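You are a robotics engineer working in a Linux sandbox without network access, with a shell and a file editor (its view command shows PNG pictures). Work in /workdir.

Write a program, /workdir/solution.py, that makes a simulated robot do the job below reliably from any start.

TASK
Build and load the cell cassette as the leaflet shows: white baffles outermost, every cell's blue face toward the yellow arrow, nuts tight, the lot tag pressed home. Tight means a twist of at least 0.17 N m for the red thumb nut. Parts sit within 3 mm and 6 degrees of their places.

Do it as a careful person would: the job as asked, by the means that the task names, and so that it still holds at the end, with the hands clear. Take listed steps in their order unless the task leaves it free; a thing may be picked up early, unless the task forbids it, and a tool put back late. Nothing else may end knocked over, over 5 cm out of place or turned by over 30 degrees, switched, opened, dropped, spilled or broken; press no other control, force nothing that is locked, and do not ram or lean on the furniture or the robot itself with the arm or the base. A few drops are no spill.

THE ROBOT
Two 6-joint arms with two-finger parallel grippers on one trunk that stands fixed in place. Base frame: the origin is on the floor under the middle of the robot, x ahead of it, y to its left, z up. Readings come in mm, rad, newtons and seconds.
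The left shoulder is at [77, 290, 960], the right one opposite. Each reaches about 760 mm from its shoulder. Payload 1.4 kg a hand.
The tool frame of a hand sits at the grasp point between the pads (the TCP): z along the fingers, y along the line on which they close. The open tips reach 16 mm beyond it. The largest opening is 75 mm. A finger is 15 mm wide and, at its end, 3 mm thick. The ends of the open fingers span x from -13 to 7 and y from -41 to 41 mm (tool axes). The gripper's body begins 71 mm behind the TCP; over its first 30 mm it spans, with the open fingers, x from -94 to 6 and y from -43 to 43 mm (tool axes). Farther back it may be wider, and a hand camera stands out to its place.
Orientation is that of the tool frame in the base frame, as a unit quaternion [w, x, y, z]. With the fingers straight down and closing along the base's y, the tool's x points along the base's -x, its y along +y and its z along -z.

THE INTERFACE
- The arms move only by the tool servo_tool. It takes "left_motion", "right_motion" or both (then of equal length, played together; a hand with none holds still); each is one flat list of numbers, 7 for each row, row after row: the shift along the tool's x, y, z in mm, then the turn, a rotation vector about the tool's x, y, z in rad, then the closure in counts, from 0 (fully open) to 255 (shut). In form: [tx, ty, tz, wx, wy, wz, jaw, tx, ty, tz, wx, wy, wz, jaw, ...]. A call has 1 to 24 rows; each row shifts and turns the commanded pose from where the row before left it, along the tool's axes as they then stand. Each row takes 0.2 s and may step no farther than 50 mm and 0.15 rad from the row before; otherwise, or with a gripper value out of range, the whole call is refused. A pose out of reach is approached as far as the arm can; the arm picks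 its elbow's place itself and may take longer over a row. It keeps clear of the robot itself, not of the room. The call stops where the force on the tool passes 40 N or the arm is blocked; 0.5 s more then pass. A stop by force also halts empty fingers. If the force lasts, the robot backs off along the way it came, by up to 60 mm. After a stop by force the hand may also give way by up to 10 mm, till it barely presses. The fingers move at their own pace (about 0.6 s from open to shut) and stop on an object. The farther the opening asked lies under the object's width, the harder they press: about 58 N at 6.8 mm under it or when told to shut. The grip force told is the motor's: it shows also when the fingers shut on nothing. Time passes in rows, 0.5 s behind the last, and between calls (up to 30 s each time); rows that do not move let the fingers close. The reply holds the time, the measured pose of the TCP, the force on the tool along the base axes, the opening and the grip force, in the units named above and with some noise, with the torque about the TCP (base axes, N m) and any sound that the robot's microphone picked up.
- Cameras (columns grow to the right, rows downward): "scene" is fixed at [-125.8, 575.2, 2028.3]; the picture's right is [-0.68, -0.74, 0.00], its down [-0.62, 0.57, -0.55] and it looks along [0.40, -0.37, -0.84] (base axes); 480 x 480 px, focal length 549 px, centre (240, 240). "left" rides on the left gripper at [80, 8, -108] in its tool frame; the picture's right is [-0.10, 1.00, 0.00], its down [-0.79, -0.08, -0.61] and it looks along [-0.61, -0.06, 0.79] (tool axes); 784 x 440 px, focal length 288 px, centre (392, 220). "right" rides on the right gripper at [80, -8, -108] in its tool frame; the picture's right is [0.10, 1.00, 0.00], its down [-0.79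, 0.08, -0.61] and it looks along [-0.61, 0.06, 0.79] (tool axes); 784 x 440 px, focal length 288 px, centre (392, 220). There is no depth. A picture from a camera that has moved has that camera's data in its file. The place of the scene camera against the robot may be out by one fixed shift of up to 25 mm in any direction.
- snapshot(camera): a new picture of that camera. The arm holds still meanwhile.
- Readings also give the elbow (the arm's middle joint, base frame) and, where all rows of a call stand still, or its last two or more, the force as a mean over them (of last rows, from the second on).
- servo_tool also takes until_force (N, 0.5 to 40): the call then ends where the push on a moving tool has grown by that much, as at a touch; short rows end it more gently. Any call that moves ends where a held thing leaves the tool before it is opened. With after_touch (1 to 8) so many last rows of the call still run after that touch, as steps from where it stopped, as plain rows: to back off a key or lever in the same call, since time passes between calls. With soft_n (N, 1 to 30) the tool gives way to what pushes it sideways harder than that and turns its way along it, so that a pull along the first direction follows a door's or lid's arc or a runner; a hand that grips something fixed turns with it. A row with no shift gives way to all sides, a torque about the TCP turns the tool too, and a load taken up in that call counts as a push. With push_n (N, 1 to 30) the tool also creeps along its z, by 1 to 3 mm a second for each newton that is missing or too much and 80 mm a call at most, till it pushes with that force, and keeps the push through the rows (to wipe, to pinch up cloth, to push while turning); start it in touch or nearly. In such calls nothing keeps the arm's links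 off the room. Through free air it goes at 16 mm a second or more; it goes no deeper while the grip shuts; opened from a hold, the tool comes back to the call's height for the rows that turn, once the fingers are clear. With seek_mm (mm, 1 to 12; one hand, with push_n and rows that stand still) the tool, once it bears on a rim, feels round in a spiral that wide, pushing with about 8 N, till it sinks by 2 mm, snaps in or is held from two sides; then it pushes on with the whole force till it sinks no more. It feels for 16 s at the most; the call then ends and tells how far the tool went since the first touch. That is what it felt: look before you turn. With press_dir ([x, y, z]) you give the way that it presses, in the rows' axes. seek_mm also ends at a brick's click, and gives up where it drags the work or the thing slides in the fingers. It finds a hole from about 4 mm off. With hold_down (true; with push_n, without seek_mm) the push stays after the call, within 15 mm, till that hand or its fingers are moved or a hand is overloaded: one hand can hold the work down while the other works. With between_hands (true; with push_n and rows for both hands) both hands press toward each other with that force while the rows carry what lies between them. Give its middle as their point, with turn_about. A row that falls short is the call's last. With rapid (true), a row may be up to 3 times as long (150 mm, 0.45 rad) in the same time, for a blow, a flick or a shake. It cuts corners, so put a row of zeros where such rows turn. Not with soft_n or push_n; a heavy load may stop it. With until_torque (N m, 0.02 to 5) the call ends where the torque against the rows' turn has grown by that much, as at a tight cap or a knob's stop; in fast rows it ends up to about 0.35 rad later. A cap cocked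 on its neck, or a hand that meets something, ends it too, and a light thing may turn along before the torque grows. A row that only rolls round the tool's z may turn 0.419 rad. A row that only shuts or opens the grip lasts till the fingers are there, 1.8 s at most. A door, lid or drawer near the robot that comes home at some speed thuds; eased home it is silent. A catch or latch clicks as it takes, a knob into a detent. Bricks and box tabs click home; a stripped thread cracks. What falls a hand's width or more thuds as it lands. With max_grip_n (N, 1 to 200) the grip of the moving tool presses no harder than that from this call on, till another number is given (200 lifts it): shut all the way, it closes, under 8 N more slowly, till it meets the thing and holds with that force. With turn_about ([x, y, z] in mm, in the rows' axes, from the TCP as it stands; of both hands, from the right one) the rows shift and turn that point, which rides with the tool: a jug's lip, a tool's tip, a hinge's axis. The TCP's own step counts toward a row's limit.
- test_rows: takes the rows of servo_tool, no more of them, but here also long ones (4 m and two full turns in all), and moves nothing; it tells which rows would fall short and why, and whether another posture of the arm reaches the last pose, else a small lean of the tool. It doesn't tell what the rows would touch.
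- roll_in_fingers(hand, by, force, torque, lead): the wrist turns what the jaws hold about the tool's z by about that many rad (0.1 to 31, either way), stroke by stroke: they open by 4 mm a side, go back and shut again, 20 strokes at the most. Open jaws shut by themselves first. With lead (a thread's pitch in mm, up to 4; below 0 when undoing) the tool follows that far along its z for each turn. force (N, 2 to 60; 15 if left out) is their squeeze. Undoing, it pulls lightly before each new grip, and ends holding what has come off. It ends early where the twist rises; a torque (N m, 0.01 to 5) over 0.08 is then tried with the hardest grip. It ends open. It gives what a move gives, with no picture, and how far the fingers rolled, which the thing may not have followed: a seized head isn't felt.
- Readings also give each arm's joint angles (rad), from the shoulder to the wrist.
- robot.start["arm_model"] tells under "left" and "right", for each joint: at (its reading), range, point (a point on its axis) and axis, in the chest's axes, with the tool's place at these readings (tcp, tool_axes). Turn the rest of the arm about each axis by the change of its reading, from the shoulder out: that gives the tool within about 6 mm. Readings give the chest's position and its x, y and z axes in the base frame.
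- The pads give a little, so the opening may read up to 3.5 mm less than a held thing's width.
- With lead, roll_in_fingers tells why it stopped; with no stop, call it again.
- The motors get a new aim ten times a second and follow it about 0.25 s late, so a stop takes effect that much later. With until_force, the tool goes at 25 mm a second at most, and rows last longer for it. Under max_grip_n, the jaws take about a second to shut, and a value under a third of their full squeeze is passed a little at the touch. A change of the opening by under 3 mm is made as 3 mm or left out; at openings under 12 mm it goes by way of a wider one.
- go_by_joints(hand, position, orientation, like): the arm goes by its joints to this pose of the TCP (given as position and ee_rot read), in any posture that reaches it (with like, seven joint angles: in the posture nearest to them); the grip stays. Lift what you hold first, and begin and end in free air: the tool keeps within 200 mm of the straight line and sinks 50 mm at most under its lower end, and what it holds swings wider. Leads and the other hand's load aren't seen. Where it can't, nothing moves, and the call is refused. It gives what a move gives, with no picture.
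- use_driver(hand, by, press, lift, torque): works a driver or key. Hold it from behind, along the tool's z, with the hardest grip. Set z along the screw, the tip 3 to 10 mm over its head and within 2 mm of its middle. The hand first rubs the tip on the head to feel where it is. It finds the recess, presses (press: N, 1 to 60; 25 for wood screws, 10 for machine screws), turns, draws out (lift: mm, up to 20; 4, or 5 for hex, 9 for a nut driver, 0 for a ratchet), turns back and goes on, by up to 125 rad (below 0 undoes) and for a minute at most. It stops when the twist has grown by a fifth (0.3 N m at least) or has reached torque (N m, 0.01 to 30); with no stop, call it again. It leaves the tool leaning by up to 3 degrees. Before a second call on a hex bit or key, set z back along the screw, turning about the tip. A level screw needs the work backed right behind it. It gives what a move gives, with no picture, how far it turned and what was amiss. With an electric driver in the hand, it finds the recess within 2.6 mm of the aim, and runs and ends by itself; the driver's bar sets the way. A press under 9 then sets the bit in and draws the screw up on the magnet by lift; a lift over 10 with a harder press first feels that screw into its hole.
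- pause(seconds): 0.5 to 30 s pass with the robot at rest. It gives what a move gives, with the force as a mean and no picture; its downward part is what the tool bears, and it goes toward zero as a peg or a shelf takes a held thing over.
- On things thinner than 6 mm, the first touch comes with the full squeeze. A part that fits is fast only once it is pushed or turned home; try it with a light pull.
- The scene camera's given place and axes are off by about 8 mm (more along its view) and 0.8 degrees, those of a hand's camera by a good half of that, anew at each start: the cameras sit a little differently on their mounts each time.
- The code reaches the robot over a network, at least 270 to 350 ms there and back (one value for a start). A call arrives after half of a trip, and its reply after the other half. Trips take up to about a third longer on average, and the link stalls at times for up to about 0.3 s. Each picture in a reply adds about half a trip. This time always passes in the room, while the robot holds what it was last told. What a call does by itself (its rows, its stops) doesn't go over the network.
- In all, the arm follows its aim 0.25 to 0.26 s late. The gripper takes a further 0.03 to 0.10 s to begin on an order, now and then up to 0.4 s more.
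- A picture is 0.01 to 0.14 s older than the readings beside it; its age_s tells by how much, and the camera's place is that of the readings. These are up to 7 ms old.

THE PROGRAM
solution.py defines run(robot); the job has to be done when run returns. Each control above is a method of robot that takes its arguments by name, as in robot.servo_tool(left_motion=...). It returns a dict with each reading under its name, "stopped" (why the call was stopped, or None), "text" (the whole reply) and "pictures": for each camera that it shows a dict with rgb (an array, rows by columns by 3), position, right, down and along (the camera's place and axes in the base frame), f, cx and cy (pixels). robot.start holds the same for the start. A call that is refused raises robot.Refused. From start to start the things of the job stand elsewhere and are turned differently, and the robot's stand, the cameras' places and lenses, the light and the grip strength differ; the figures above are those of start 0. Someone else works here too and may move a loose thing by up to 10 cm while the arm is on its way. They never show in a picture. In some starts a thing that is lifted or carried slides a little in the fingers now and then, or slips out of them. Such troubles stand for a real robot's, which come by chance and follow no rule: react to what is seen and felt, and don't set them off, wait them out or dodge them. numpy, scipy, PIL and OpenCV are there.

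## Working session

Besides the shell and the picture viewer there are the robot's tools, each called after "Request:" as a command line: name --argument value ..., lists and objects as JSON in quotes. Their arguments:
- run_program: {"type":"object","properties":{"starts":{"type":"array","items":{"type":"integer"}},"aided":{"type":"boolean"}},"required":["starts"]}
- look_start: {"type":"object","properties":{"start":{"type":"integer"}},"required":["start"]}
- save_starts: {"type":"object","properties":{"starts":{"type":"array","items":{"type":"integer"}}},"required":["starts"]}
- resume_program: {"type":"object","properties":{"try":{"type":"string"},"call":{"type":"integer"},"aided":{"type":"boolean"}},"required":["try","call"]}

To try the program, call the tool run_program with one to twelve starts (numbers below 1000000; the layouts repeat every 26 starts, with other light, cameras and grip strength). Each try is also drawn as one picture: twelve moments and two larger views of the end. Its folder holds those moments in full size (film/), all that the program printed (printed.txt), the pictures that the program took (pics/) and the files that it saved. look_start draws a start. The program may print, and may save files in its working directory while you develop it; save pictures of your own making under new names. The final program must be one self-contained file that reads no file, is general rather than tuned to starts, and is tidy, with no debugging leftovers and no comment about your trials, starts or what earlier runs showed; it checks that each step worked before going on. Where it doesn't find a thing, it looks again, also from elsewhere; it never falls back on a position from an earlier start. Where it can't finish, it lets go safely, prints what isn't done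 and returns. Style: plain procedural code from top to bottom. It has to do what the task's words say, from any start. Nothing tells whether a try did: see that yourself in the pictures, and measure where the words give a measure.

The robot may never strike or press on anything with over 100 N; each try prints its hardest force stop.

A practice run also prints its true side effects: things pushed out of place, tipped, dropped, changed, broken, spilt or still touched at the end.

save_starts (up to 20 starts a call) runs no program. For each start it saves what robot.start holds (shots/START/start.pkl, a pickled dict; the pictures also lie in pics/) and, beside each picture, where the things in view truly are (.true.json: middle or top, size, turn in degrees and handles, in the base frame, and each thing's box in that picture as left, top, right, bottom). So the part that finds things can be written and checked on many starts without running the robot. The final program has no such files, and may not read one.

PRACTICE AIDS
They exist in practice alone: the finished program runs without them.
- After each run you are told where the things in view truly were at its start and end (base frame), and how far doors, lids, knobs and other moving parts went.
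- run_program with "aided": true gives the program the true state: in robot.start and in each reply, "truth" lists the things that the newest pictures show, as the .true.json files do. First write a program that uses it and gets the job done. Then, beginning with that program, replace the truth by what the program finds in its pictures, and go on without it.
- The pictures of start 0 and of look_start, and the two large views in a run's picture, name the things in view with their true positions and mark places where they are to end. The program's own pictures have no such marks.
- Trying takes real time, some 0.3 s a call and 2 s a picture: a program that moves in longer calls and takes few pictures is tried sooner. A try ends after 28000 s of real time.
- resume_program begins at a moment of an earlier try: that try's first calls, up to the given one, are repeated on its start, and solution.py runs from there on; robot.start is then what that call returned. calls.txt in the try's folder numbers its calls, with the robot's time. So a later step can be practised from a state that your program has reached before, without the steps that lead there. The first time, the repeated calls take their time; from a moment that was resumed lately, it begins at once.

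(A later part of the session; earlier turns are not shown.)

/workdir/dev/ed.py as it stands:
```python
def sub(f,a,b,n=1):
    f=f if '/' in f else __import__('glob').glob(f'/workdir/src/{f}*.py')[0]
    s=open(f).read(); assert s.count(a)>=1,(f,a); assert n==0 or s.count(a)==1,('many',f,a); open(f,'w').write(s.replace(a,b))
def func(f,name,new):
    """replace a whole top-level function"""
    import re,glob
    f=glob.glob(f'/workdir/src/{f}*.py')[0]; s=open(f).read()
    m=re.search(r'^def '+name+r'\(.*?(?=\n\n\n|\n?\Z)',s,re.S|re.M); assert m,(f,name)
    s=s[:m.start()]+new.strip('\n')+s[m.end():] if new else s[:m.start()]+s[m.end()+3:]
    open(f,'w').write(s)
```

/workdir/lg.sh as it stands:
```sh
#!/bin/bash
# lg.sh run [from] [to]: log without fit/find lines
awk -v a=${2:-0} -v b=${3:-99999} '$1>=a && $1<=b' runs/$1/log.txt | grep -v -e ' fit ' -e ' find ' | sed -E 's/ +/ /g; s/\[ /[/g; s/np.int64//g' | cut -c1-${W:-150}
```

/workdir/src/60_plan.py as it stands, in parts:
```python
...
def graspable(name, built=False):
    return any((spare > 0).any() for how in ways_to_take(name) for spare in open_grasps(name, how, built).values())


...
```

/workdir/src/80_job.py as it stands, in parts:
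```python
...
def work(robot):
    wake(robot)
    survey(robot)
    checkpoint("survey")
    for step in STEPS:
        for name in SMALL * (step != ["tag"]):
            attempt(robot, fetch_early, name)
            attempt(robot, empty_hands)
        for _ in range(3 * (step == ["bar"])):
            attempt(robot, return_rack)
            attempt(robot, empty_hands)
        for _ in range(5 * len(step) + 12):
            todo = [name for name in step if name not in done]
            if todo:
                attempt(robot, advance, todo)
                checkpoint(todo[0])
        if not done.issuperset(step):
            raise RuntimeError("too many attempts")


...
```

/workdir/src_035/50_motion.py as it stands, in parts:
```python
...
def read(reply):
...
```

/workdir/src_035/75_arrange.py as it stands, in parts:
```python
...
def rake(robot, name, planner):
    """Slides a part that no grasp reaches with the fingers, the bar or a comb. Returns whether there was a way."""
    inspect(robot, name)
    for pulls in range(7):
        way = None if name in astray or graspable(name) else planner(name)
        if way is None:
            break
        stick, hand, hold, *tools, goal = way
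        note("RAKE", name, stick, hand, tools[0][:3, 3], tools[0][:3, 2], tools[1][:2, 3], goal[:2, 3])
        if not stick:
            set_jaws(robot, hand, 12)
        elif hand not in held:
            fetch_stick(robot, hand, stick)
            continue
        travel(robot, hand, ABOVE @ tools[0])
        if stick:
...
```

```bash
cd /workdir && export OMP_NUM_THREADS=1 OPENBLAS_NUM_THREADS=1 && cat > /tmp/e1.py <<'EOF'
exec(open('/workdir/dev/ed.py').read())
sub('80', "for _ in range(5 * len(step) + 12):", "for _ in range(5 * len(step) + 25):")
sub('75', """        way = None if name in astray or graspable(name) else planner(name)
        if way is None:
            break
""", """        draws = 0 if name in astray or graspable(name) else 5 if held else 1
        way = next(filter(None, (planner(name) for _ in range(draws))), None)
        if way is None:
            break
""")
EOF
python /tmp/e1.py && W=170 ./lg.sh 036_start121 | grep -v "^ *$" | grep -n -i -E "dipped|hover|side|TRANSFER|in hand|pushed" | head -60
```

```text
61:55 160.9 in hand [-0.83 -0.01 -0.28 0.02 0.05 -0.04]
69:69 191.8 TRANSFER tag left [-141.3 -55.3 16. ] [0.14 -0.53 -0.84]
73:78 209.4 in hand [0.42 -0.01 0.46 0.01 -0.01 -0. ]
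76:82 222.8 NO SIDE VIEW
80:86 231.4 hover tag [-0.51 -0.66 13.72]
81:89 235.5 dipped [-0.36 -0.92 10.84] [-0.6, 1.3, 2.0]
84:96 247.3 NO SIDE VIEW
85:96 247.3 pushed (7, 15) [-0.79 -1.06 11.04]
86:98 250.7 NO SIDE VIEW
90:102 259.1 hover tag [1.36 0.83 15.8 ]
94:106 267.5 hover tag [-5.21 -0.05 9.26]
98:110 276.0 hover tag [1.9 0.42 17.5 ]
99:113 280.1 dipped [2.12 2.14 11.24] [0.8, 0.5, 3.2]
100:115 282.8 NO SIDE VIEW
104:119 291.4 hover tag [-0.21 -0.43 11.37]
105:122 295.4 dipped [-0.34 -0.4 11.37] [1.4, 0.4, 2.7]
108:129 307.3 NO SIDE VIEW
109:129 307.3 pushed (7, 15) [-1.32 -1.87 11.53]
110:131 310.5 NO SIDE VIEW
114:135 319.1 hover tag [-0.47 1.34 15.74]
118:139 328.0 hover tag [0.73 -0.4 13.66]
119:142 332.3 dipped [0.81 -0.48 11.54] [1.8, 0.9, 3.1]
122:149 344.1 NO SIDE VIEW
123:149 344.1 pushed (7, 15) [-0.67 -3.79 11.61]
125:153 349.1 NO SIDE VIEW
129:157 357.7 hover tag [-0.54 2.9 18.91]
133:161 366.4 hover tag [-2.43 0.13 9.99]
137:165 375.0 hover tag [-0.5 -0.87 11.49]
138:168 379.3 dipped [0.28 0.28 11.53] [0.6, 1.8, 2.1]
141:175 391.1 NO SIDE VIEW
142:175 391.1 pushed (7, 15) [-0.22 -0.4 11.69]
143:177 394.7 NO SIDE VIEW
147:181 404.0 hover tag [-0.09 1.75 15.39]
151:185 412.6 hover tag [-0.43 0.64 14.64]
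152:188 417.3 dipped [1.27 1.3 11.57] [1.3, 0.7, 2.7]
153:190 420.1 NO SIDE VIEW
157:194 428.9 hover tag [0.85 1.32 15.83]
161:198 437.9 hover tag [0.71 -1.77 11.79]
165:202 446.9 hover tag [2.14 1.68 20.17]
166:204 449.9 NO SIDE VIEW
170:208 458.5 hover tag [0.74 1.36 16.7 ]
172:210 462.6 hover tag [0.47 0.03 14.04]
173:213 467.1 dipped [0.63 0.45 11.44] [-0.4, 0.9, 3.4]
176:220 479.6 NO SIDE VIEW
177:220 479.6 pushed (7, 15) [0.64 0.38 11.4 ]
233:307 775.1 in hand [2.04 -0.04 0.07 0.02 0.6 -0.09]
240:322 812.8 in hand [0.7 -0.02 0.97 -0.08 0.11 0.1 ]
262:357 932.5 in hand [-0.08 -0.01 -1.28 -0.02 0.02 -0.19]
268:371 968.3 in hand [-0.35 0.07 -0.39 0.27 -0.19 0.05]
282:387 1013.5 in hand [-0.14 0.12 0.12 -0.06 -0.05 0.19]
300:410 1092.6 in hand [-0.6 -0.05 -2.43 0.02 0.05 -0.06]
306:424 1129.5 in hand [-0.47 -0.07 1.32 -0.05 -0.13 0.06]
317:438 1169.1 in hand [-1.81 0.02 1.17 0.03 -0.22 0.07]
332:460 1241.8 in hand [-1.83 0.01 0.54 -0.02 0.27 0.01]
383:532 1512.0 in hand [-2.11 0.19 -0.21 0.15 -0.73 -0.25]
411:571 1592.9 in hand [-1.85 -0.01 -0.45 0.02 0.06 0.03]
```

```bash
cd /workdir && cat src/60_plan.py
```

```text
# ---------------------------------------------------------------- choosing grasps and places

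TIP = np.array([(7.3, 0, 14.6), (-3.9, 0, 15), (-16.7, 0, 0.3)])
LEANS = (-30, -20, -10, 0, 10, 20, 30, 38, 45, 50)
TIPPING = (-33, -15, 0, 20, 35, 48)
ABOVE = shift(z=22)
SMALL = ["comb 1", "comb 2", "bar", "nut 1", "nut 2", "tag"]
STEPS = [["tag"], ["end plate 1", "end plate 2"], ["comb 1", "comb 2"], PLATES[7:], PLATES[:7], ["bar"], ["nut 1", "nut 2"]]
CASSETTE = np.array([[(-124, -84, 0), (124, 84, 77)], [(-128, -13, 0), (128, 13, 101)]], float)
mounted, home, done, spoilt = {}, {}, set(), []


def grasp(x, y, floor, azimuth, lean):
    """The tool pose, in a thing's frame, whose pads are over (x, y) and reach down to the height floor."""
    tool = tool_at(0, 0, 0, azimuth * DEG, lean * DEG)
    return shift(*(x, y) - carry(tool, (0, 0, 8))[:2], floor - carry(tool, TIP)[:, 2].min()) @ tool


def grasps(spots, floor, azimuths, leans=LEANS):
    return [(grasp(x, y, floor, azimuth, lean), math.hypot(x, y) / 40 + (lean / 30) ** 2)
            for (x, y), azimuth, lean in itertools.product(spots, azimuths, leans)]


def tag_grasps():
    """Grasps of the lying tag's head that leave its stem free; the steep ones let the hand stand it up."""
    found = []
    for azimuth, lean in itertools.product((0, 180), (-35, -33, -20, 0, 20, 35, 44, 47, 50)):
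        tool = grasp(0, 0, 3, azimuth, lean)
        found.append((inverse(RESTS["tag"][0]) @ shift(-1.85 - carry(tool, TIP)[:, 0].min()) @ tool, (lean / 30) ** 2))
    return found


def handling(width, lift, choices, entry=0.0, depth=0.0, tips=((0, 0, 0),), slack=(1.1, 1.1)):
    """How a kind of thing is handled.

    It is so wide in the grip and comes free after that lift. At the height entry over its seat its
    tips meet their openings, which they may miss by the slack along its x and y; it sinks freely
    to the height depth.
    """
    poses, costs = map(np.array, zip(*choices))
    return {"width": width, "jaws": min(width + 14, 75), "lift": lift, "grasps": poses, "costs": costs, "entry": entry,
            "depth": depth, "tips": np.array(tips, float), "slack": np.array(slack), "sink": 0.0, "squeeze": 200}


def makeshift(rest, width, choices, **special):
    """A way to take a part that rests about like this, with grasps that are given over the table."""
    return dict(handling(width, 22, [(inverse(rest) @ pose, cost) for pose, cost in choices]), rest=rest, **special)


def plate_makeshifts(name, floor, **special):
    """Ways to take a plate: by its edges where it lies flat, by its faces where it stands on a wrong edge."""
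    thick, length, tall = MODELS[name]["high"] - MODELS[name]["low"]
    spots = [(0, y) for y in range(-60, 61, 15)]
    return [makeshift(rest, tall, grasps(spots, floor, (90, -90)), **special) for rest in RESTS[name][1:]] \
        + [makeshift(resting(name, turn(X, angle * DEG)), thick, grasps(along, top - 15, (90, -90)))
           for angle, along, top in ((90, spots[3:6], length), (-90, spots[3:6], length), (180, spots, tall))]


ALONG_PLATE, AT_STUDS = [(0, y) for y in range(-45, 46, 15)], [(-STUD, 0, 0), (STUD, 0, 0)]
ALONG_COMB, ROUND_MIDDLE = [(x, 0) for x in range(-77, 78, 22)], [(x, 0) for x in (-4, 0, 4)]
PLATE_HANDLING = handling(3, 28, grasps(ALONG_PLATE, 49, (90, -90)), 58, 0, [(0, -64, 0), (0, 64, 0)], (2.0, 1.1))
HANDLING = {
    "cell": PLATE_HANDLING,
    "baffle": PLATE_HANDLING,
    "end plate": handling(12, 22, grasps(ALONG_PLATE, 47, (90, -90)), 91),
    "comb": handling(18, 22, grasps(ALONG_COMB, 3, (0, 180)), 22, 0, AT_STUDS, (1.2, 1.6)),
    "bar": handling(22, 22, grasps([(x, 0) for x in range(-80, 81, 20)], 2.5, (0, 180)), 25, 0, AT_STUDS),
    "nut": handling(25, 22, grasps([(0, 0)], 3, range(0, 360, 15)), 15, 5.8),
    "tag": handling(16.6, 22, tag_grasps(), 10, 7.5, [(0, 0, -10)], (0.8, 0.8)),
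}
MAKESHIFT = {
    "tag": [makeshift(RESTS["tag"][0], 24, grasps([(0, 0)], 2.6, (90, -90))),
            makeshift(RESTS["tag"][1], 16.6, grasps(ROUND_MIDDLE, 2.6, (0, 180), TIPPING))],
    "nut": [makeshift(rest, 25, grasps(ROUND_MIDDLE, floor, (0, 180), TIPPING))
            for rest, floor in zip(RESTS["nut"][1:], (5, 5, 2.6))],
    "comb": [makeshift(rest, width, grasps(ALONG_COMB, 3, (0, 180)))
             for rest, width in zip(RESTS["comb"][1:], (14, 14, 18))],
    "bar": [makeshift(RESTS["bar"][1], 10, grasps(ALONG_COMB, 7, (0, 180)))],
    "end plate": plate_makeshifts("end plate", 4),
    "cell": plate_makeshifts("cell", 5.5, sink=7.0, squeeze=25),
    "baffle": plate_makeshifts("baffle", 5.5, sink=7.0, squeeze=25),
}
AT_THE_ENDS = {"comb": [handling(9.5, 22, grasps([(-116, -4.1), (116, -4.1)], 3, (0, 180)))],
               "bar": [handling(22, 22, grasps([(-116, 0), (116, 0)], 2.5, (0, 180)))]}
LIKE_A_PEN = np.array([grasp(-92, 0, -2, 0, 90), grasp(92, 0, -2, 180, 90)])
TAG_PRESS = handling(16.6, 0, [(pose, abs(math.acos(-pose[2, 2]) - 0.2) * 8)
                               for pose, _ in grasps([(0, 0)], 5, range(0, 360, 15), (0, 11, 20, 28, 36))])


def seats(name):
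    """The places on the base that are still open to a part, each with the turns that it may take there."""
    ends = {"tag": [shift(*TAG_HOLE, 16)], "bar": [shift(z=76)],
            "end plate": [shift(k * STUD, 0, 10) for k in (-1, 1)],
            "nut": [shift(k * STUD, 0, 86) for k in (-1, 1)],
            "comb": [turn(Z, a) @ shift(0, -66.5, 54) for a in (0, math.pi)],
            "baffle": [shift(k * PITCH, 0, 10) for k in (-4, 4)],
            "cell": [shift(k * PITCH, 0, 10) for k in range(-3, 4)]}[kind(name)]
    turns = {"tag": 24, "nut": 12, "comb": 1, "cell": 1}.get(kind(name), 2)
    taken = [local[other][:2, 3] for other in family("base") if kind(other) == kind(name) and other != name]
    return np.array([[pose @ turn(Z, 2 * math.pi * k / turns) for k in range(turns)] for pose in ends
                     if all(norm(pose[:2, 3] - at) > 10 for at in taken)])


def ease(hand, tools, rise=0.0):
    """The leeway of the joints at many tool poses, and this far above them."""
    return np.min([leeway(joints_for(hand, shift(z=z) @ tools)) for z in {0, rise}], 0)


def first_in_reach(hand, tools):
    return next((tool for tool in tools if ease(hand, tool) > 0), tools[-1])


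def raised(tool, z=22.0):
    """A tool pose that is this much higher in the plane of the pads."""
    up = UP - tool[:3, 1] * tool[2, 1]
    return shift(*z * up / max(norm(up), 0.1)) @ tool


def stand_off(hand, tool):
    """The pose from which a hand comes to a grasp: above it, and as far back as the arm allows."""
    return first_in_reach(hand, [raised(tool) @ shift(z=-back) for back in (30, 20, 10, 0)])


def strain(spare):
    return 0.25 / (0.04 + np.clip(spare, 0, 0.4))


def room_for(hand, *ignored):
    """The obstacles that stay when the other hand has made way."""
    return obstacles(hand, family(OTHER[hand]) + list(ignored))


def has_room(hand, tool, width, room):
    """Whether the hand keeps clear of everything on its way down to this pose."""
    fingers = hand_points(hand, width, [hand + part for part in (" finger a", " finger b", " heel a", " heel b")])
    others = hand_points(hand, width, [hand + " carriage", hand + " body", hand + " camera"])
    return all(gap(carry(pose, fingers), room) > 1.8 and gap(carry(pose, others), room) > 7
               for pose in (tool, raised(tool, 11), raised(tool) @ shift(z=-30)))


def lift(name, how):
    """How far a thing must rise to come free."""
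    on_base = parent[name] == "base" or name in fallen and apart(*(footprint(n, world(n)) for n in (name, "base"))) < 0
    return max(how["lift"], on_base * (how["entry"] + 6))


def open_grasps(name, how, built=False):
    """For each hand and each grasp of a thing where it is: the joints' leeway, or -1 if it is not open.

    With built, the hand must also keep clear of the finished cassette.
    """
    tools = world(name) @ how["grasps"]
    spare = {hand: np.full(len(tools), -1.0) for hand in HANDS}
    if parent[name] in HANDS:
        spare[parent[name]][:] = 1
        return spare
    for hand in HANDS:
        room = room_for(hand) + [obstacle(world("base"), CASSETTE)] * built
        for k, s in enumerate(ease(hand, tools, lift(name, how))):
            if s > 0.02 and has_room(hand, tools[k], how["jaws"], room):
                spare[hand][k] = s
    return spare


def as_held(name, how):
    """A way of handling a thing, narrowed to the present grasp if it is in a hand."""
    if parent[name] not in HANDS:
        return how
    return dict(how, grasps=inverse(local[name])[None], costs=np.zeros(1), jaws=min(opening[parent[name]] + 14, 75))


def held_as_usual(name):
    """Whether a part is held in a way that it can be mounted with."""
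    return np.trace(local[name][:3, :3] @ HANDLING[kind(name)]["grasps"][:, :3, :3], axis1=1, axis2=2).max() > 2.75


def side_of(name):
    """The number of the resting pose that a part is nearest to."""
    return int(np.argmax([world(name)[2, :3] @ rest[2, :3] for rest in RESTS[kind(name)]]))


def ways_to_take(name):
    return [HANDLING[kind(name)]] + [how for how in MAKESHIFT[kind(name)] if world(name)[2, :3] @ how["rest"][2, :3] > 0.64]


def graspable(name, built=False):
    return any((spare > 0).any() for how in ways_to_take(name) for spare in open_grasps(name, how, built).values())


@contextlib.contextmanager
def supposing(name, pose, gone=()):
    """For planning: lets a thing lie at about this pose on the table for a while, and others be out of the way."""
    before = dict(parent), dict(local), state["reserve"]
    parent[name], local[name] = None, pose
    state["reserve"] += 0.04
    local.update({other: shift(5000) for other in gone})
    try:
        yield
    finally:
        parent.update(before[0])
        local.update(before[1])
        state["reserve"] = before[2]


def plan(name, how, start, goals, rise, along=None):
    """The best way to take a thing, by the grasps open at the start, to one of many poses from that far above.

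    Another thing may move along with it. Tool poses at which something went wrong come last. Returns
    the cost, the hand, the grasp and the goal's index, or None.
    """
    options = []
    for hand in HANDS:
        usable = np.flatnonzero(start[hand] > 0.02)
        spare = np.minimum(start[hand][usable], ease(hand, goals[:, None] @ how["grasps"][usable], rise))
        cost = how["costs"][usable] + strain(spare)
        options += [(cost[i, j], hand, usable[j], i) for i, j in np.argwhere(spare > 0.02)]
    rooms = {hand: room_for(hand, *family(along or name)) for hand in HANDS}
    best = None
    for cost, hand, j, i in sorted(options)[:400]:
        hold = how["grasps"][j]
        if best and cost > best[0]:
            break
        cost += 2 * sum(stride(pose @ hold, tool) < 45 for tool in spoilt for pose in (world(name), goals[i]))
        if (not best or cost < best[0]) and has_room(hand, goals[i] @ hold, how["jaws"], rooms[hand]):
            best = cost, hand, hold, i
    return best


def plan_mounting(name, start, places):
    how = as_held(name, HANDLING[kind(name)])
    return plan(name, how, start, world("base") @ shift(z=how["depth"]) @ places, how["entry"] + 6 - how["depth"])


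def stroke_holds(hand, nut, lean):
    """Grasps all round a nut in clockwise order, five degrees apart, centred on the way from the shoulder."""
    facing = np.arctan2(nut[..., 1, 3] - 300 * SIDE[hand], nut[..., 0, 3] - 60) - np.arctan2(nut[..., 1, 0], nut[..., 0, 0])
    return level_poses(0, 0, facing[..., None] + np.arange(100, -101, -5) * DEG, 0) @ grasp(0, 0, 4.5, 0, lean)


def best_stroke(nut):
    """The hand and its grasps, in clockwise order, that turn a nut at this pose the farthest."""
    best = -np.inf, None, None
    for hand, lean in itertools.product(HANDS, (0, 10, 20, 30, 38)):
        holds, room = stroke_holds(hand, nut, lean), room_for(hand, "nut 1", "nut 2")
        free = np.array([spare > 0.06 and has_room(hand, nut @ hold, HANDLING["nut"]["jaws"], room)
                         for spare, hold in zip(ease(hand, nut @ holds, 15), holds)])
        for run in np.split(np.arange(len(free)), np.flatnonzero(~free)):
            run = run[free[run]]
            run = run[max(0, len(run) - 29) // 2:][:29]
            if len(run) > 12 and len(run) - lean / 2 > best[0]:
                best = len(run) - lean / 2, hand, holds[run]
    return best[1:]


def viewpoints(name, distance):
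    """Hands and free tool poses, all well apart, that point at a thing from about this far; the handiest come first."""
    options, used = [], []
    blockers = [other for other in set(shape) - astray - set(family(name)) if root(other) in shape]
    for hand, azimuth, lean, extra in itertools.product(HANDS, range(-60, 61, 30), (0, 15, 30, 45), (0, 50, 100)):
        tool = tool_at(*middle(name), azimuth * DEG, lean * DEG) @ shift(z=-distance - extra - shape[name]["high"][2] / 2)
        spare = ease(hand, tool)
        if spare > 0.03:
            shown = len(unhidden(name, rng.choice(shape[name]["at"], 40), (tool @ local[hand + " eye"])[:3, 3], blockers))
            cost = lean / 30 + extra / 25 + abs(azimuth) / 200 + 0.05 / spare + 5 * max(0, 1 - shown / 25)
            options.append((cost, hand, tool))
    for _, hand, tool in sorted(options, key=lambda option: option[0]):
        if all(stride(tool, other) > 200 for other in used) \
                and not (OTHER[hand] in held and needs_room(hand, joints_for(hand, tool))) \
                and gap(carry(tool, hand_points(hand, opening[hand], family(hand))), room_for(hand)) > 20:
            used.append(tool)
            yield hand, tool


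def side_views(hand, name):
    """Free poses, all well apart and the present one by preference, from which a hand sees a thing from the side."""
    options = [world(hand)]
    for bearing, distance, z, aside, lean in itertools.product(
            (50, 70, 90, 110, 135), (110, 160, 220, 290), (120, 165, 210), (140, 180, 220), (10, 30, 50)):
        a = SIDE[hand] * bearing * DEG
        options.append(tool_at(*middle(name)[:2] + distance * np.array([math.cos(a), math.sin(a)]), TABLE + z,
                               a + aside * DEG, lean * DEG))
    options = np.array(options)
    eyes = options @ local[hand + " eye"]
    sight = middle(name) - eyes[:, :3, 3]
    cost = norm(sight) / (0.3 + abs(sight @ world(OTHER[hand])[:3, 1]) / norm(sight))
    cost[0] *= 0.65
    room, points, used = obstacles(hand), hand_points(hand, opening[hand], family(hand)), []
    for k in np.argsort(cost):
        before, q = joints[hand], joints_for(hand, options[k])
        if norm(sight[k]) < 430 and leeway(q) > 0.05 and all(norm(sight[k] - other) > 60 for other in used) \
                and elbow_room(hand, q) > 190 and not needs_room(hand, q) and gap(carry(options[k], points), room) > 20:
            set_joints(hand, q)
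            edges = exposed(name, eyes[k, :3, 3], set(shape) - set(family(hand)))["at"]
            rays = carry(inverse(eyes[k]) @ world(name), edges[unhidden(name, edges, eyes[k, :3, 3], family(hand))])
            set_joints(hand, before)
            if (abs(rays[:, :2]) < rays[:, 2:] * (1.15, 0.65)).all(1).sum() > max(12, 0.8 * len(edges)):
                used.append(sight[k])
                yield options[k]


def level_poses(x, y, yaw, z=TABLE):
    """Many poses that stand level."""
    x, y, yaw = np.broadcast_arrays(x, y, yaw)
    poses = np.zeros(x.shape + (4, 4)) + shift(z=z)
    poses[..., 0, 3], poses[..., 1, 3] = x, y
    poses[..., 0, 0] = poses[..., 1, 1] = np.cos(yaw)
    poses[..., 1, 0], poses[..., 0, 1] = np.sin(yaw), -np.sin(yaw)
    return poses


def apart(a, b):
    """The gap between rectangles given by their corners; below zero where they overlap."""
    a, b = np.broadcast_arrays(a, b)
    axes = np.concatenate([np.diff(a[..., :3, :], axis=-2), np.diff(b[..., :3, :], axis=-2)], -2)
    axes = np.swapaxes(axes / norm(axes)[..., None], -1, -2)
    a, b = a @ axes, b @ axes
    return np.maximum(a.min(-2) - b.max(-2), b.min(-2) - a.max(-2)).max(-1)


def lying_about(but):
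    return [name for name in shape if parent[name] is None and name != but]


def on_safe_table(patches, margin=0.0):
    low, high = state["table"]
    return ((patches > low - margin) & (patches < high + margin)).all((-1, -2))


def free_spots(name, avoid, side):
    """Poses in which a part could lie on this side, clear of all others and of these patches, with that gap.

    A round part that is being turned over may tip the last bit by itself.
    """
    low, high = state["table"]
    poses = level_poses(*rng.uniform((*low, -math.pi), (min(high[0], 600), high[1], math.pi), (30000, 3)).T)
    short = 14 * DEG * (kind(name) in ROUND and side < side_of(name))
    poses = poses @ resting(kind(name), turn(Y, short) @ RESTS[kind(name)][side])
    poses = poses[on_safe_table(footprint(name, poses))]
    patches, clear = footprint(name, poses), np.full(len(poses), 50.0)
    for patch in [footprint(other, world(other)) for other in lying_about(name)] + list(avoid):
        clear = np.minimum(clear, apart(patches, patch))
    keep = np.flatnonzero(clear > 16)[:900]
    return poses[keep], clear[keep]


def nearest_clearing(hand):
    """The nearest free pose on the table for what a hand holds, turned as it is now."""
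    name, room = held[hand], room_for(hand)
    poses = level_poses(*rng.normal(size=(2, 2000)) * np.linspace(0, 200, 2000), 0, 0) @ grounded(name)
    patches, tools = footprint(name, poses, 20), poses @ inverse(local[name])
    free = on_safe_table(patches) & (ease(hand, tools, 22) > 0.05)
    for other in lying_about(name):
        free &= apart(patches, footprint(other, world(other))) > 0
    return next((poses[k] for k in np.flatnonzero(free) if has_room(hand, shift(z=10) @ tools[k], 45, room)), poses[0])


def final_grasps(name):
    """For each hand and each usual grasp of a part: the joints' leeway at the handiest seat, or -1 if none is open."""
    usual = HANDLING[kind(name)]
    goals = world("base") @ shift(z=usual["depth"]) @ seats(name).reshape(-1, 1, 4, 4) @ usual["grasps"]
    end = {hand: ease(hand, goals, usual["entry"] + 6 - usual["depth"]) for hand in HANDS}
    for hand in HANDS:
        room = room_for(hand, name)
        end[hand] = np.array([next((spare[i] for i in np.argsort(-spare) if spare[i] > 0.02
                                    and has_room(hand, tools[i], usual["jaws"], room)), -1)
                              for spare, tools in zip(end[hand].T, goals.swapaxes(0, 1))])
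    return end


def plan_stopover(name, how, avoid=(), onward=True, side=0):
    """A way to a spot on the table, clear of these patches, from which a part can be taken anew to its seat.

    It is put down on that side. Without onward, it need only be graspable there. Returns the hand,
    the grasp and the spot, or None.
    """
    usual, start = HANDLING[kind(name)], open_grasps(name, how)
    spots, clear = free_spots(name, avoid, side)
    cost = 20 / clear
    for leg, grip_by, missing in ((start, how, np.inf), (final_grasps(name), usual, np.inf if onward else 12)):
        spare = np.array([np.minimum(leg[hand], ease(hand, spots[:, None] @ grip_by["grasps"], 22)) for hand in HANDS])
        cost = cost + np.where(spare > 0.03, grip_by["costs"] + strain(spare), missing).min((0, 2))
    for k in np.argsort(cost)[:min(30, np.isfinite(cost).sum())]:
        way = plan(name, how, start, spots[[k]], 22)
        if way:
            with supposing(name, spots[k]):
                if plan_mounting(name, open_grasps(name, usual, name != "tag"), seats(name).reshape(-1, 4, 4)) if onward \
                        else graspable(name, name != "tag"):
                    return way[1], way[2], spots[k]
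    return None


def plan_handover(name, how, onward, writer=None):
    """A way to take a long part and to hold it out so that the other hand can take it with a usual grasp.

    With onward, that grasp must reach a seat; but a hand given as the writer takes it like a pen.
    Returns the first hand, its grasp, the part's pose in the air and the second hand's grasp, or None.
    """
    usual, start, end, options = HANDLING[kind(name)], open_grasps(name, how), final_grasps(name), []
    if writer:
        usual, end = dict(usual, grasps=LIKE_A_PEN, costs=np.zeros(2)), {writer: 1, OTHER[writer]: -1}
    low, high = shape[name]["low"], shape[name]["high"]
    draws = rng.uniform((300, -120, 160, -math.pi, 0.3), (520, 120, 240, math.pi, 1.2), (2000, 5))
    poses = np.array([shift(x, y, TABLE + z) @ turn(Z, yaw) @ twist((0, 0, 0, *rng.normal(0, tilt, 2), 0))
                      for x, y, z, yaw, tilt in draws]) @ shift(*-(low + high) / 2)
    spacing = how["grasps"][:, None] - usual["grasps"]
    crowding = np.where(norm(spacing[..., :3, 3]) > 50, (300 / (norm(spacing @ (-40, 0, -150, 1)) + 1)) ** 2, np.inf)
    for giver, taker in OTHER.items():
        spare = np.minimum(start[giver], ease(giver, poses[:, None] @ how["grasps"] @ shift(z=-20)))
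        level_enough = abs((poses[:, None] @ how["grasps"])[..., 2, 1]) < 0.85
        giving = np.where((spare > 0.02) & level_enough, how["costs"] + strain(spare), np.inf)
        spare = ease(taker, poses[:, None] @ usual["grasps"] @ shift(z=-20))
        taking = np.where(spare > 0.1, usual["costs"] + strain(spare), np.inf) \
            + np.where(end[taker] > 0.02, strain(end[taker]), np.inf if onward else 10)
        for i, j, k in zip(range(len(poses)), np.argsort(giving)[:, :6], np.argsort(taking)[:, :12]):
            options += [(giving[i, a] + taking[i, b] + crowding[a, b], giver, i, a, b) for a, b in itertools.product(j, k)
                        if np.isfinite(giving[i, a] + taking[i, b] + crowding[a, b])]
    for _, giver, i, a, b in sorted(options)[:300]:
        before, giving, taking = joints[giver], poses[i] @ how["grasps"][a], poses[i] @ usual["grasps"][b]
        set_joints(giver, joints_for(giver, giving))
        clear = has_room(OTHER[giver], taking, usual["jaws"] + 10, obstacles(OTHER[giver], [name])) \
            and elbow_room(OTHER[giver], joints_for(OTHER[giver], taking)) > 30
        set_joints(giver, before)
        if clear and gap(carry(giving, hand_points(giver, how["jaws"], family(giver))), room_for(giver, name)) > 24:
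            return giver, how["grasps"][a], poses[i], usual["grasps"][b]
    return None


def plan_press():
    return plan("tag", TAG_PRESS, open_grasps("tag", TAG_PRESS), world("tag")[None], 0)


def choose(names):
    """The part to mount next, with its hand, grasp and seat, so that the others keep good ways too."""
    places, ways = seats(names[0]), []
    for name in names:
        start = open_grasps(name, as_held(name, HANDLING[kind(name)]))
        ways.append([plan_mounting(name, start, turns) for turns in places])
    cost = np.array([[way[0] if way else 1000 for way in row] for row in ways])
    i, j = min(zip(*linear_sum_assignment(cost)), key=lambda pair: cost[pair])
    return ways[i][j] and (names[i], *ways[i][j][1:3], places[j][ways[i][j][3]])
```

```bash
cd /workdir && W=190 ./lg.sh 036_start121 | grep -v "^ *$" | sed -n 69,125p; cat src/50_motion.py
```

```text
69 191.8 TRANSFER tag left [-141.3 -55.3 16. ] [0.14 -0.53 -0.84]
73 203.1 arrive left [0.69 -0.06 -0.57 -2.4 2.53 0.32]
75 205.9 at grasp tag [0.27 0.58 -0.47 -0.2 0.02 -0.06] [-1.5, -1.3, 0.0]
76 207.4 shut 15.5
78 209.4 in hand [0.42 -0.01 0.46 0.01 -0.01 -0. ]
78 209.4 BIAS -2.5 [-0.26 -0.97 0. ]
78 209.4 route left 3 0.0 872.54
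82 222.8 NO SIDE VIEW
83 226.6 arrive left [-3.38 2.51 -0.35 -6.24 10.74 12.46]
84 229.1 arrive left [-1.03 2.81 -1.17 -6.89 -1.17 5.05]
85 231.4 arrive left [1.19 -1.77 0.12 -0.65 -1.32 -4.48]
86 231.4 hover tag [-0.51 -0.66 13.72]
89 235.5 dipped [-0.36 -0.92 10.84] [-0.6, 1.3, 2.0]
91 240.0 push 7 [0.5, 1.3, 7.4] []
93 243.4 push 15 [0.5, 0.5, 15.6] []
96 247.3 NO SIDE VIEW
96 247.3 pushed (7, 15) [-0.79 -1.06 11.04]
98 250.7 NO SIDE VIEW
99 254.2 arrive left [-4.32 -0.31 0.13 3.08 -0.02 10.34]
100 256.7 arrive left [2.94 -0.92 3.04 2.17 -2.1 -6.76]
101 259.1 arrive left [1.44 0.47 -0.49 -3.27 0.47 -2.49]
102 259.1 hover tag [1.36 0.83 15.8 ]
103 262.7 arrive left [-2.42 1.48 -0.77 -3.16 0.71 11.32]
104 265.1 arrive left [0.84 -1.06 -0.19 2.83 -7.28 -6.14]
105 267.5 arrive left [-6.33 0.48 1.05 3.42 -9.58 14.62]
106 267.5 hover tag [-5.21 -0.05 9.26]
107 271.2 arrive left [-1.6 -0.04 -1.18 -0.76 3.32 -0.91]
108 273.6 arrive left [2.56 1.67 -1.3 -3.49 1.29 -9.1 ]
109 276.0 arrive left [3.78 -0.57 1.32 0.73 5.25 -4.81]
110 276.0 hover tag [1.9 0.42 17.5 ]
113 280.1 dipped [2.12 2.14 11.24] [0.8, 0.5, 3.2]
115 282.8 NO SIDE VIEW
116 286.6 arrive left [-5.97 0.5 -0.54 -0.71 2.32 8.68]
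117 289.0 arrive left [4.79 -2.3 0.17 5.9 1.16 -12.55]
118 291.4 arrive left [-2.95 1.2 -1.81 -4.82 4.98 -0.33]
119 291.4 hover tag [-0.21 -0.43 11.37]
122 295.4 dipped [-0.34 -0.4 11.37] [1.4, 0.4, 2.7]
124 299.9 push 7 [-0.1, 1.2, 7.8] []
126 303.4 push 15 [-1.9, 0.5, 14.8] []
129 307.3 NO SIDE VIEW
129 307.3 pushed (7, 15) [-1.32 -1.87 11.53]
131 310.5 NO SIDE VIEW
132 314.2 arrive left [3.8 -3.11 3.86 8.04 3.29 -8.98]
133 316.7 arrive left [4.13 -1.72 2.65 5.55 3.41 -7.72]
134 319.1 arrive left [0.24 -1.3 0.58 6.57 0.05 1.4 ]
135 319.1 hover tag [-0.47 1.34 15.74]
136 323.1 arrive left [-2.33 0.2 0.07 3.69 1.39 2.64]
137 325.5 arrive left [0.15 1.62 -1.05 -2.09 -0.44 1.01]
138 328.0 arrive left [0.17 0.34 -0.33 -4.71 -1.37 -0.68]
139 328.0 hover tag [0.73 -0.4 13.66]
142 332.3 dipped [0.81 -0.48 11.54] [1.8, 0.9, 3.1]
144 336.8 push 7 [2.1, 0.1, 8.5] []
146 340.3 push 15 [1.7, -0.1, 15.4] []
149 344.1 NO SIDE VIEW
149 344.1 pushed (7, 15) [-0.67 -3.79 11.61]
151 347.6 RETAKE 3.22
153 349.1 NO SIDE VIEW


# ---------------------------------------------------------------- moving the arms

PLAY = np.array([5.5, 13, 6, 6, 8, 6]) / 1000
DROOP_LIMIT = np.array([30, 50, 80, 60, 40, 40]) / 1000
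STIFFNESS = np.array([80, 80, 80, 10, 10, 10]) * 1000.0
aim, meant, taut, droop, closure, opening, held = {}, {}, {}, {}, {}, {}, {}
heard = []


def read_pose(reply, hand):
    w, x, y, z = reply[hand + "_ee_rot"]
    return frame(Rotation.from_quat([x, y, z, w]).as_matrix(), reply[hand + "_position"])


def read(reply):
    state["reply"] = reply
    heard.extend(line for line in reply["text"].splitlines() if line.startswith("heard"))
    for hand in HANDS:
        set_joints(hand, backward(hand, read_pose(reply, hand)))
        opening[hand] = reply[hand + "_grip_width"]
        set_opening(hand, opening[hand])


def lose_aim(hand):
    """Takes the commanded pose to be where the hand is, as after a stop."""
    aim[hand], meant[hand] = forward(hand, joints[hand]), joints[hand]
    taut[hand], droop[hand] = np.zeros(6), np.zeros(6)


def stride(a, b):
    """The length of a step between two poses, a turn counting as an arc of 300 mm radius."""
    step = untwist(inverse(a) @ b)
    return max(norm(step[:3]), 300 * norm(step[3:]))


def between(a, b, count):
    """Poses on the straight way from a to b, ending with b."""
    step = untwist(inverse(a) @ b)
    return [a @ twist(step * (k + 1) / count) for k in range(count)]


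def send(robot, hand, poses, **options):
    """Plays commanded poses. Raises LookupError if the hand meets something or loses what it holds."""
    rows = []
    for goal in poses:
        for pose in between(aim[hand], goal, int(stride(aim[hand], goal) / 44) + 1):
            rows += untwist(inverse(aim[hand]) @ pose).tolist() + [closure[hand]]
            aim[hand] = pose
    for first in range(0, len(rows), 24 * 7):
        read(robot.servo_tool(**{hand + "_motion": rows[first:first + 24 * 7]}, **options))
        short = "out of reach" in state["reply"]["text"] and stride(aim[hand], forward(hand, joints[hand])) > 25
        if short or state["reply"]["stopped"]:
            lose_aim(hand)
            raise LookupError(state["reply"]["stopped"] or "out of reach")


def rest(robot, hand):
    send(robot, hand, [aim[hand]])


def densified(way, step=0.03):
    pieces = [np.linspace(a, b, int(abs(b - a).max() / step) + 2)[1:] for a, b in zip(way, way[1:])]
    return np.concatenate([way[:1]] + pieces)


def led(hand, q):
    """The pose to command for these joints: each is led by its friction play, the way it moves."""
    moves = (q - meant[hand]) * taut[hand] > 0
    moves |= abs(q - meant[hand]) > 0.002
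    taut[hand], meant[hand] = np.where(moves, np.sign(q - meant[hand]), taut[hand]), np.where(moves, q, meant[hand])
    return forward(hand, meant[hand] + taut[hand] * PLAY + droop[hand])


def joints_in_reach(hand, tool):
    """The joints for one or many poses of the TCP. Raises LookupError if the arm cannot take them all."""
    q = joints_for(hand, np.array(tool))
    if leeway(q).min() < min(-0.06, leeway(meant[hand]) - 0.01):
        raise LookupError("out of reach")
    return q


def follow(robot, hand, path, pace=26.0):
    """Moves a hand along a joint path, easing in and out, at most pace mm a row."""
    way = densified(np.array([meant[hand], *path]))
    tools = [forward(hand, q) for q in way]
    steps = [stride(a, b) for a, b in zip(tools, tools[1:])]
    length = np.cumsum(np.r_[0, np.maximum(steps, 200 * abs(np.diff(way, axis=0)).max(1)) + 1e-9])
    progress = np.cumsum([0.4] + [1] * math.ceil(length[-1] / pace) + [0.4])
    rows = [np.interp(progress / progress[-1] * length[-1], length, column) for column in way.T]
    send(robot, hand, [led(hand, q) for q in np.transpose(rows)])


def straight(hand, start, end):
    """The joint path that takes the TCP along a straight line between two true poses."""
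    return list(joints_in_reach(hand, between(start, end, int(stride(start, end) / 10) + 1)))


def slide(robot, hand, pose, pace=10.0):
    follow(robot, hand, straight(hand, true_tool(hand, meant[hand]) @ local[hand], pose), pace)


def learn_droop(hand, share=1.0):
    """What the joints miss in free air is made up for in the next move. Returns what is too large for that."""
    miss = untwist(inverse(forward(hand, joints[hand])) @ forward(hand, meant[hand]))
    miss[3:] -= miss[3:].clip(-0.002, 0.002) / 2
    wanted = droop[hand] + share * (backward(hand, forward(hand, joints[hand]) @ twist(miss)) - joints[hand])
    droop[hand] = wanted.clip(-DROOP_LIMIT, DROOP_LIMIT)
    return wanted - droop[hand]


def arrive(robot, hand, pose, within=0.5, tries=4):
    """Comes to a pose from a short run-up above it, so that friction acts on each joint as before.

    This is repeated until the readings say that the TCP is there.
    """
    end = joints_in_reach(hand, pose)
    run_up = end - joints_for(hand, shift(z=8) @ pose)
    run_up = np.where(run_up < 0, -1, 1) * abs(run_up).clip(0.012, 0.04)
    for _ in range(tries):
        back = [led(hand, q) for q in np.linspace(meant[hand], end - run_up, 3)[1:]]
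        send(robot, hand, back + [led(hand, end - run_up * k) for k in (1, 0.7, 0.4, 0.15, 0, 0)])
        learn_droop(hand, 0.6)
        miss = untwist(inverse(world(hand)) @ pose)
        note("arrive", hand, miss * (1, 1, 1, 1e3, 1e3, 1e3))
        if norm(miss[:3]) < within and norm(miss[3:]) < within / 150 + 0.003:
            return


def wind_up(hand, force, torque):
    """By how much the soft joints must be led for the TCP to exert this force and torque (N mm)."""
    tool = true_tool(hand, joints[hand])
    slopes = [untwist(inverse(tool) @ true_tool(hand, joints[hand] + e)) / 1e-4 for e in np.eye(6) * 1e-4]
    return slopes @ (np.array([force, torque]) @ tool[:3, :3]).ravel() / STIFFNESS


def bear(robot, hand, force=(0, 0, 0), torque=(0, 0, 0)):
    """Lets the hand exert a force and torque where it stands; with neither, it goes slack.

    If much of the force is missing afterwards, the robot has let go of the command.
    """
    lead = wind_up(hand, force, torque)
    share = 0.36 / max(0.36, abs(lead).max())
    follow(robot, hand, [joints[hand] + share * lead], 10)
    rest(robot, hand)
    if norm(state["reply"][hand + "_ft_force"]) < share * norm(force) - 13:
        lose_aim(hand)
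        raise LookupError("the arm gave way")


def counts(width):
    return float(np.clip(255 * (1 - width / 75), 0, 255))


def set_jaws(robot, hand, width, **options):
    closure[hand] = counts(width)
    send(robot, hand, [aim[hand]] * 2, **options)


# ---------------------------------------------------------------- keeping clear

CHEST = np.array([[(-200, -490, 775), (175, 490, 865)], [(-20, 225, 850), (140, 375, 1060)],
                  [(-20, -375, 850), (140, -225, 1060)]], float)


def obstacle(pose, boxes):
    return inverse(pose), boxes, boxes.min((0, 1)) - 25, boxes.max((0, 1)) + 25


def obstacles(hand, ignored=()):
    """All that a hand must not run into: the things, the robot's chest and the leaflet."""
    room = [obstacle(world(name), shape[name]["boxes"]) for name in shape
            if hand not in lineage(name) and name not in ignored]
    return room + state["leaflet"] + [obstacle(np.eye(4), CHEST)]


def hand_points(hand, width, parts):
    """Points on these parts of a hand at this opening, in the tool's frame."""
    set_opening(hand, width)
    points = [carry(inverse(world(hand)) @ world(name), shape[name]["skin"]) for name in parts]
    set_opening(hand, opening[hand])
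    return np.concatenate(points)


def gap(points, room):
    """The least distance of the points from the table and the obstacles, up to 25 mm."""
    least = min(25.0, points[:, 2].min() - TABLE)
    mean = (points.min(0) + points.max(0)) / 2
    radius = norm(points.max(0) - mean)
    for back, boxes, low, high in room:
        centre = carry(back, mean)
        if norm(centre - centre.clip(low, high)) < radius:
            near = carry(back, points)
            near = near[((near > low) & (near < high)).all(1), None]
            if len(near):
                least = min(least, norm(near - near.clip(boxes[:, 0], boxes[:, 1])).min())
    return least


def level_ways(hand, start, end):
    """Joint paths that go straight up, level across and straight down, the lowest first."""
    first, last = (true_tool(hand, q) @ local[hand] for q in (start, end))
    for z in max(first[2, 3], last[2, 3]) + np.arange(0, 91, 15):
        a, b = (shift(z=z - pose[2, 3]) @ pose for pose in (first, last))
        turning = np.linspace(*joints_for(hand, np.array([a, b])), 12)
        over_things = [frame((true_tool(hand, q) @ local[hand])[:3, :3], at)
                       for q, at in zip(turning, np.linspace(a[:3, 3], b[:3, 3], 12))]
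        way = joints_for(hand, np.array(between(first, a, 4) + over_things + between(b, last, 4)))
        if leeway(way).min() > min(0.02, leeway(start), leeway(end)) - 0.02:
            yield list(way)


def arched_ways(start, end):
    for rise, fold in ((0.08, 0), (0.16, 0), (0.1, 0.4), (0.27, 0), (0.22, 0.4), (0.4, 0.2), (0.3, 0.8)):
        arch = np.array([0, -rise - fold * 0.55, fold, rise - fold * 0.45, 0, 0])
        yield [(q + arch).clip(np.minimum(LOWEST, q), np.maximum(HIGHEST, q)) for q in (start, end)] + [end]


def route(hand, end):
    """The first of some joint paths that keeps clear of the room, else the clearest. A part is carried low."""
    start, room = joints[hand], obstacles(hand)
    points = hand_points(hand, opening[hand], family(hand))
    ends = [true_tool(hand, q) for q in (start, end)]
    gaps = [gap(carry(pose, points), room) for pose in ends]
    best = -np.inf, None
    for way in itertools.chain([[end]], level_ways(hand, start, end) if hand in held else (), arched_ways(start, end)):
        spare = 0.0
        for q in densified(np.array([start] + way), 0.05):
            pose = true_tool(hand, q)
            needed = min([18.0] + [g - 2 + 0.2 * norm(pose[:3, 3] - e[:3, 3]) for g, e in zip(gaps, ends)])
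            spare = min(spare, gap(carry(pose, points), room) - needed)
            if spare <= best[0]:
                break
        if spare > best[0]:
            best = spare, way
        if spare == 0:
            break
    note("route", hand, len(best[1]), best[0], max(true_tool(hand, q)[2, 3] for q in densified(np.array([start] + best[1])))) if best[0] < 0 or hand in held else 0
    return best[1]


def elbow_room(hand, q):
    """How far, seen from above, an arm at these joints stays from the other arm."""
    lines = []
    for arm, at in ((hand, q), (OTHER[hand], joints[OTHER[hand]])):
        wrist, *ends = carry(forward(arm, at), [(-44, 0, -166), (0, 0, 0), (70, 0, -110)])[:, :2]
        lines.append(np.r_[np.linspace((60, 300 * SIDE[arm]), wrist, 10), ends])
    return norm(lines[0][:, None] - lines[1]).min()


def mirrored(hand, x, y, z, azimuth, lean):
    return tool_at(x, y * SIDE[hand], z, azimuth * SIDE[hand] * DEG, lean * DEG)


def park(robot, hand):
    """Takes a hand out to its own side, unless it is there."""
    pose = mirrored(hand, 330, 460, 970, 0, 5)
    if stride(world(hand), pose) > 60:
        follow(robot, hand, route(hand, joints_for(hand, pose)))


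def needs_room(hand, end):
    """Whether the other arm is in the way of a move to these joints."""
    return min(elbow_room(hand, q) for q in np.linspace(joints[hand], end, 8)) < 170


def travel(robot, hand, pose):
    """Takes a hand to a pose in free air; an empty other hand makes way. A large miss there is put down to the aim."""
    end = joints_in_reach(hand, pose)
    if needs_room(hand, end) and OTHER[hand] not in held:
        park(robot, OTHER[hand])
    follow(robot, hand, route(hand, end))
    aim[hand] = forward(hand, backward(hand, aim[hand]) - learn_droop(hand))
```

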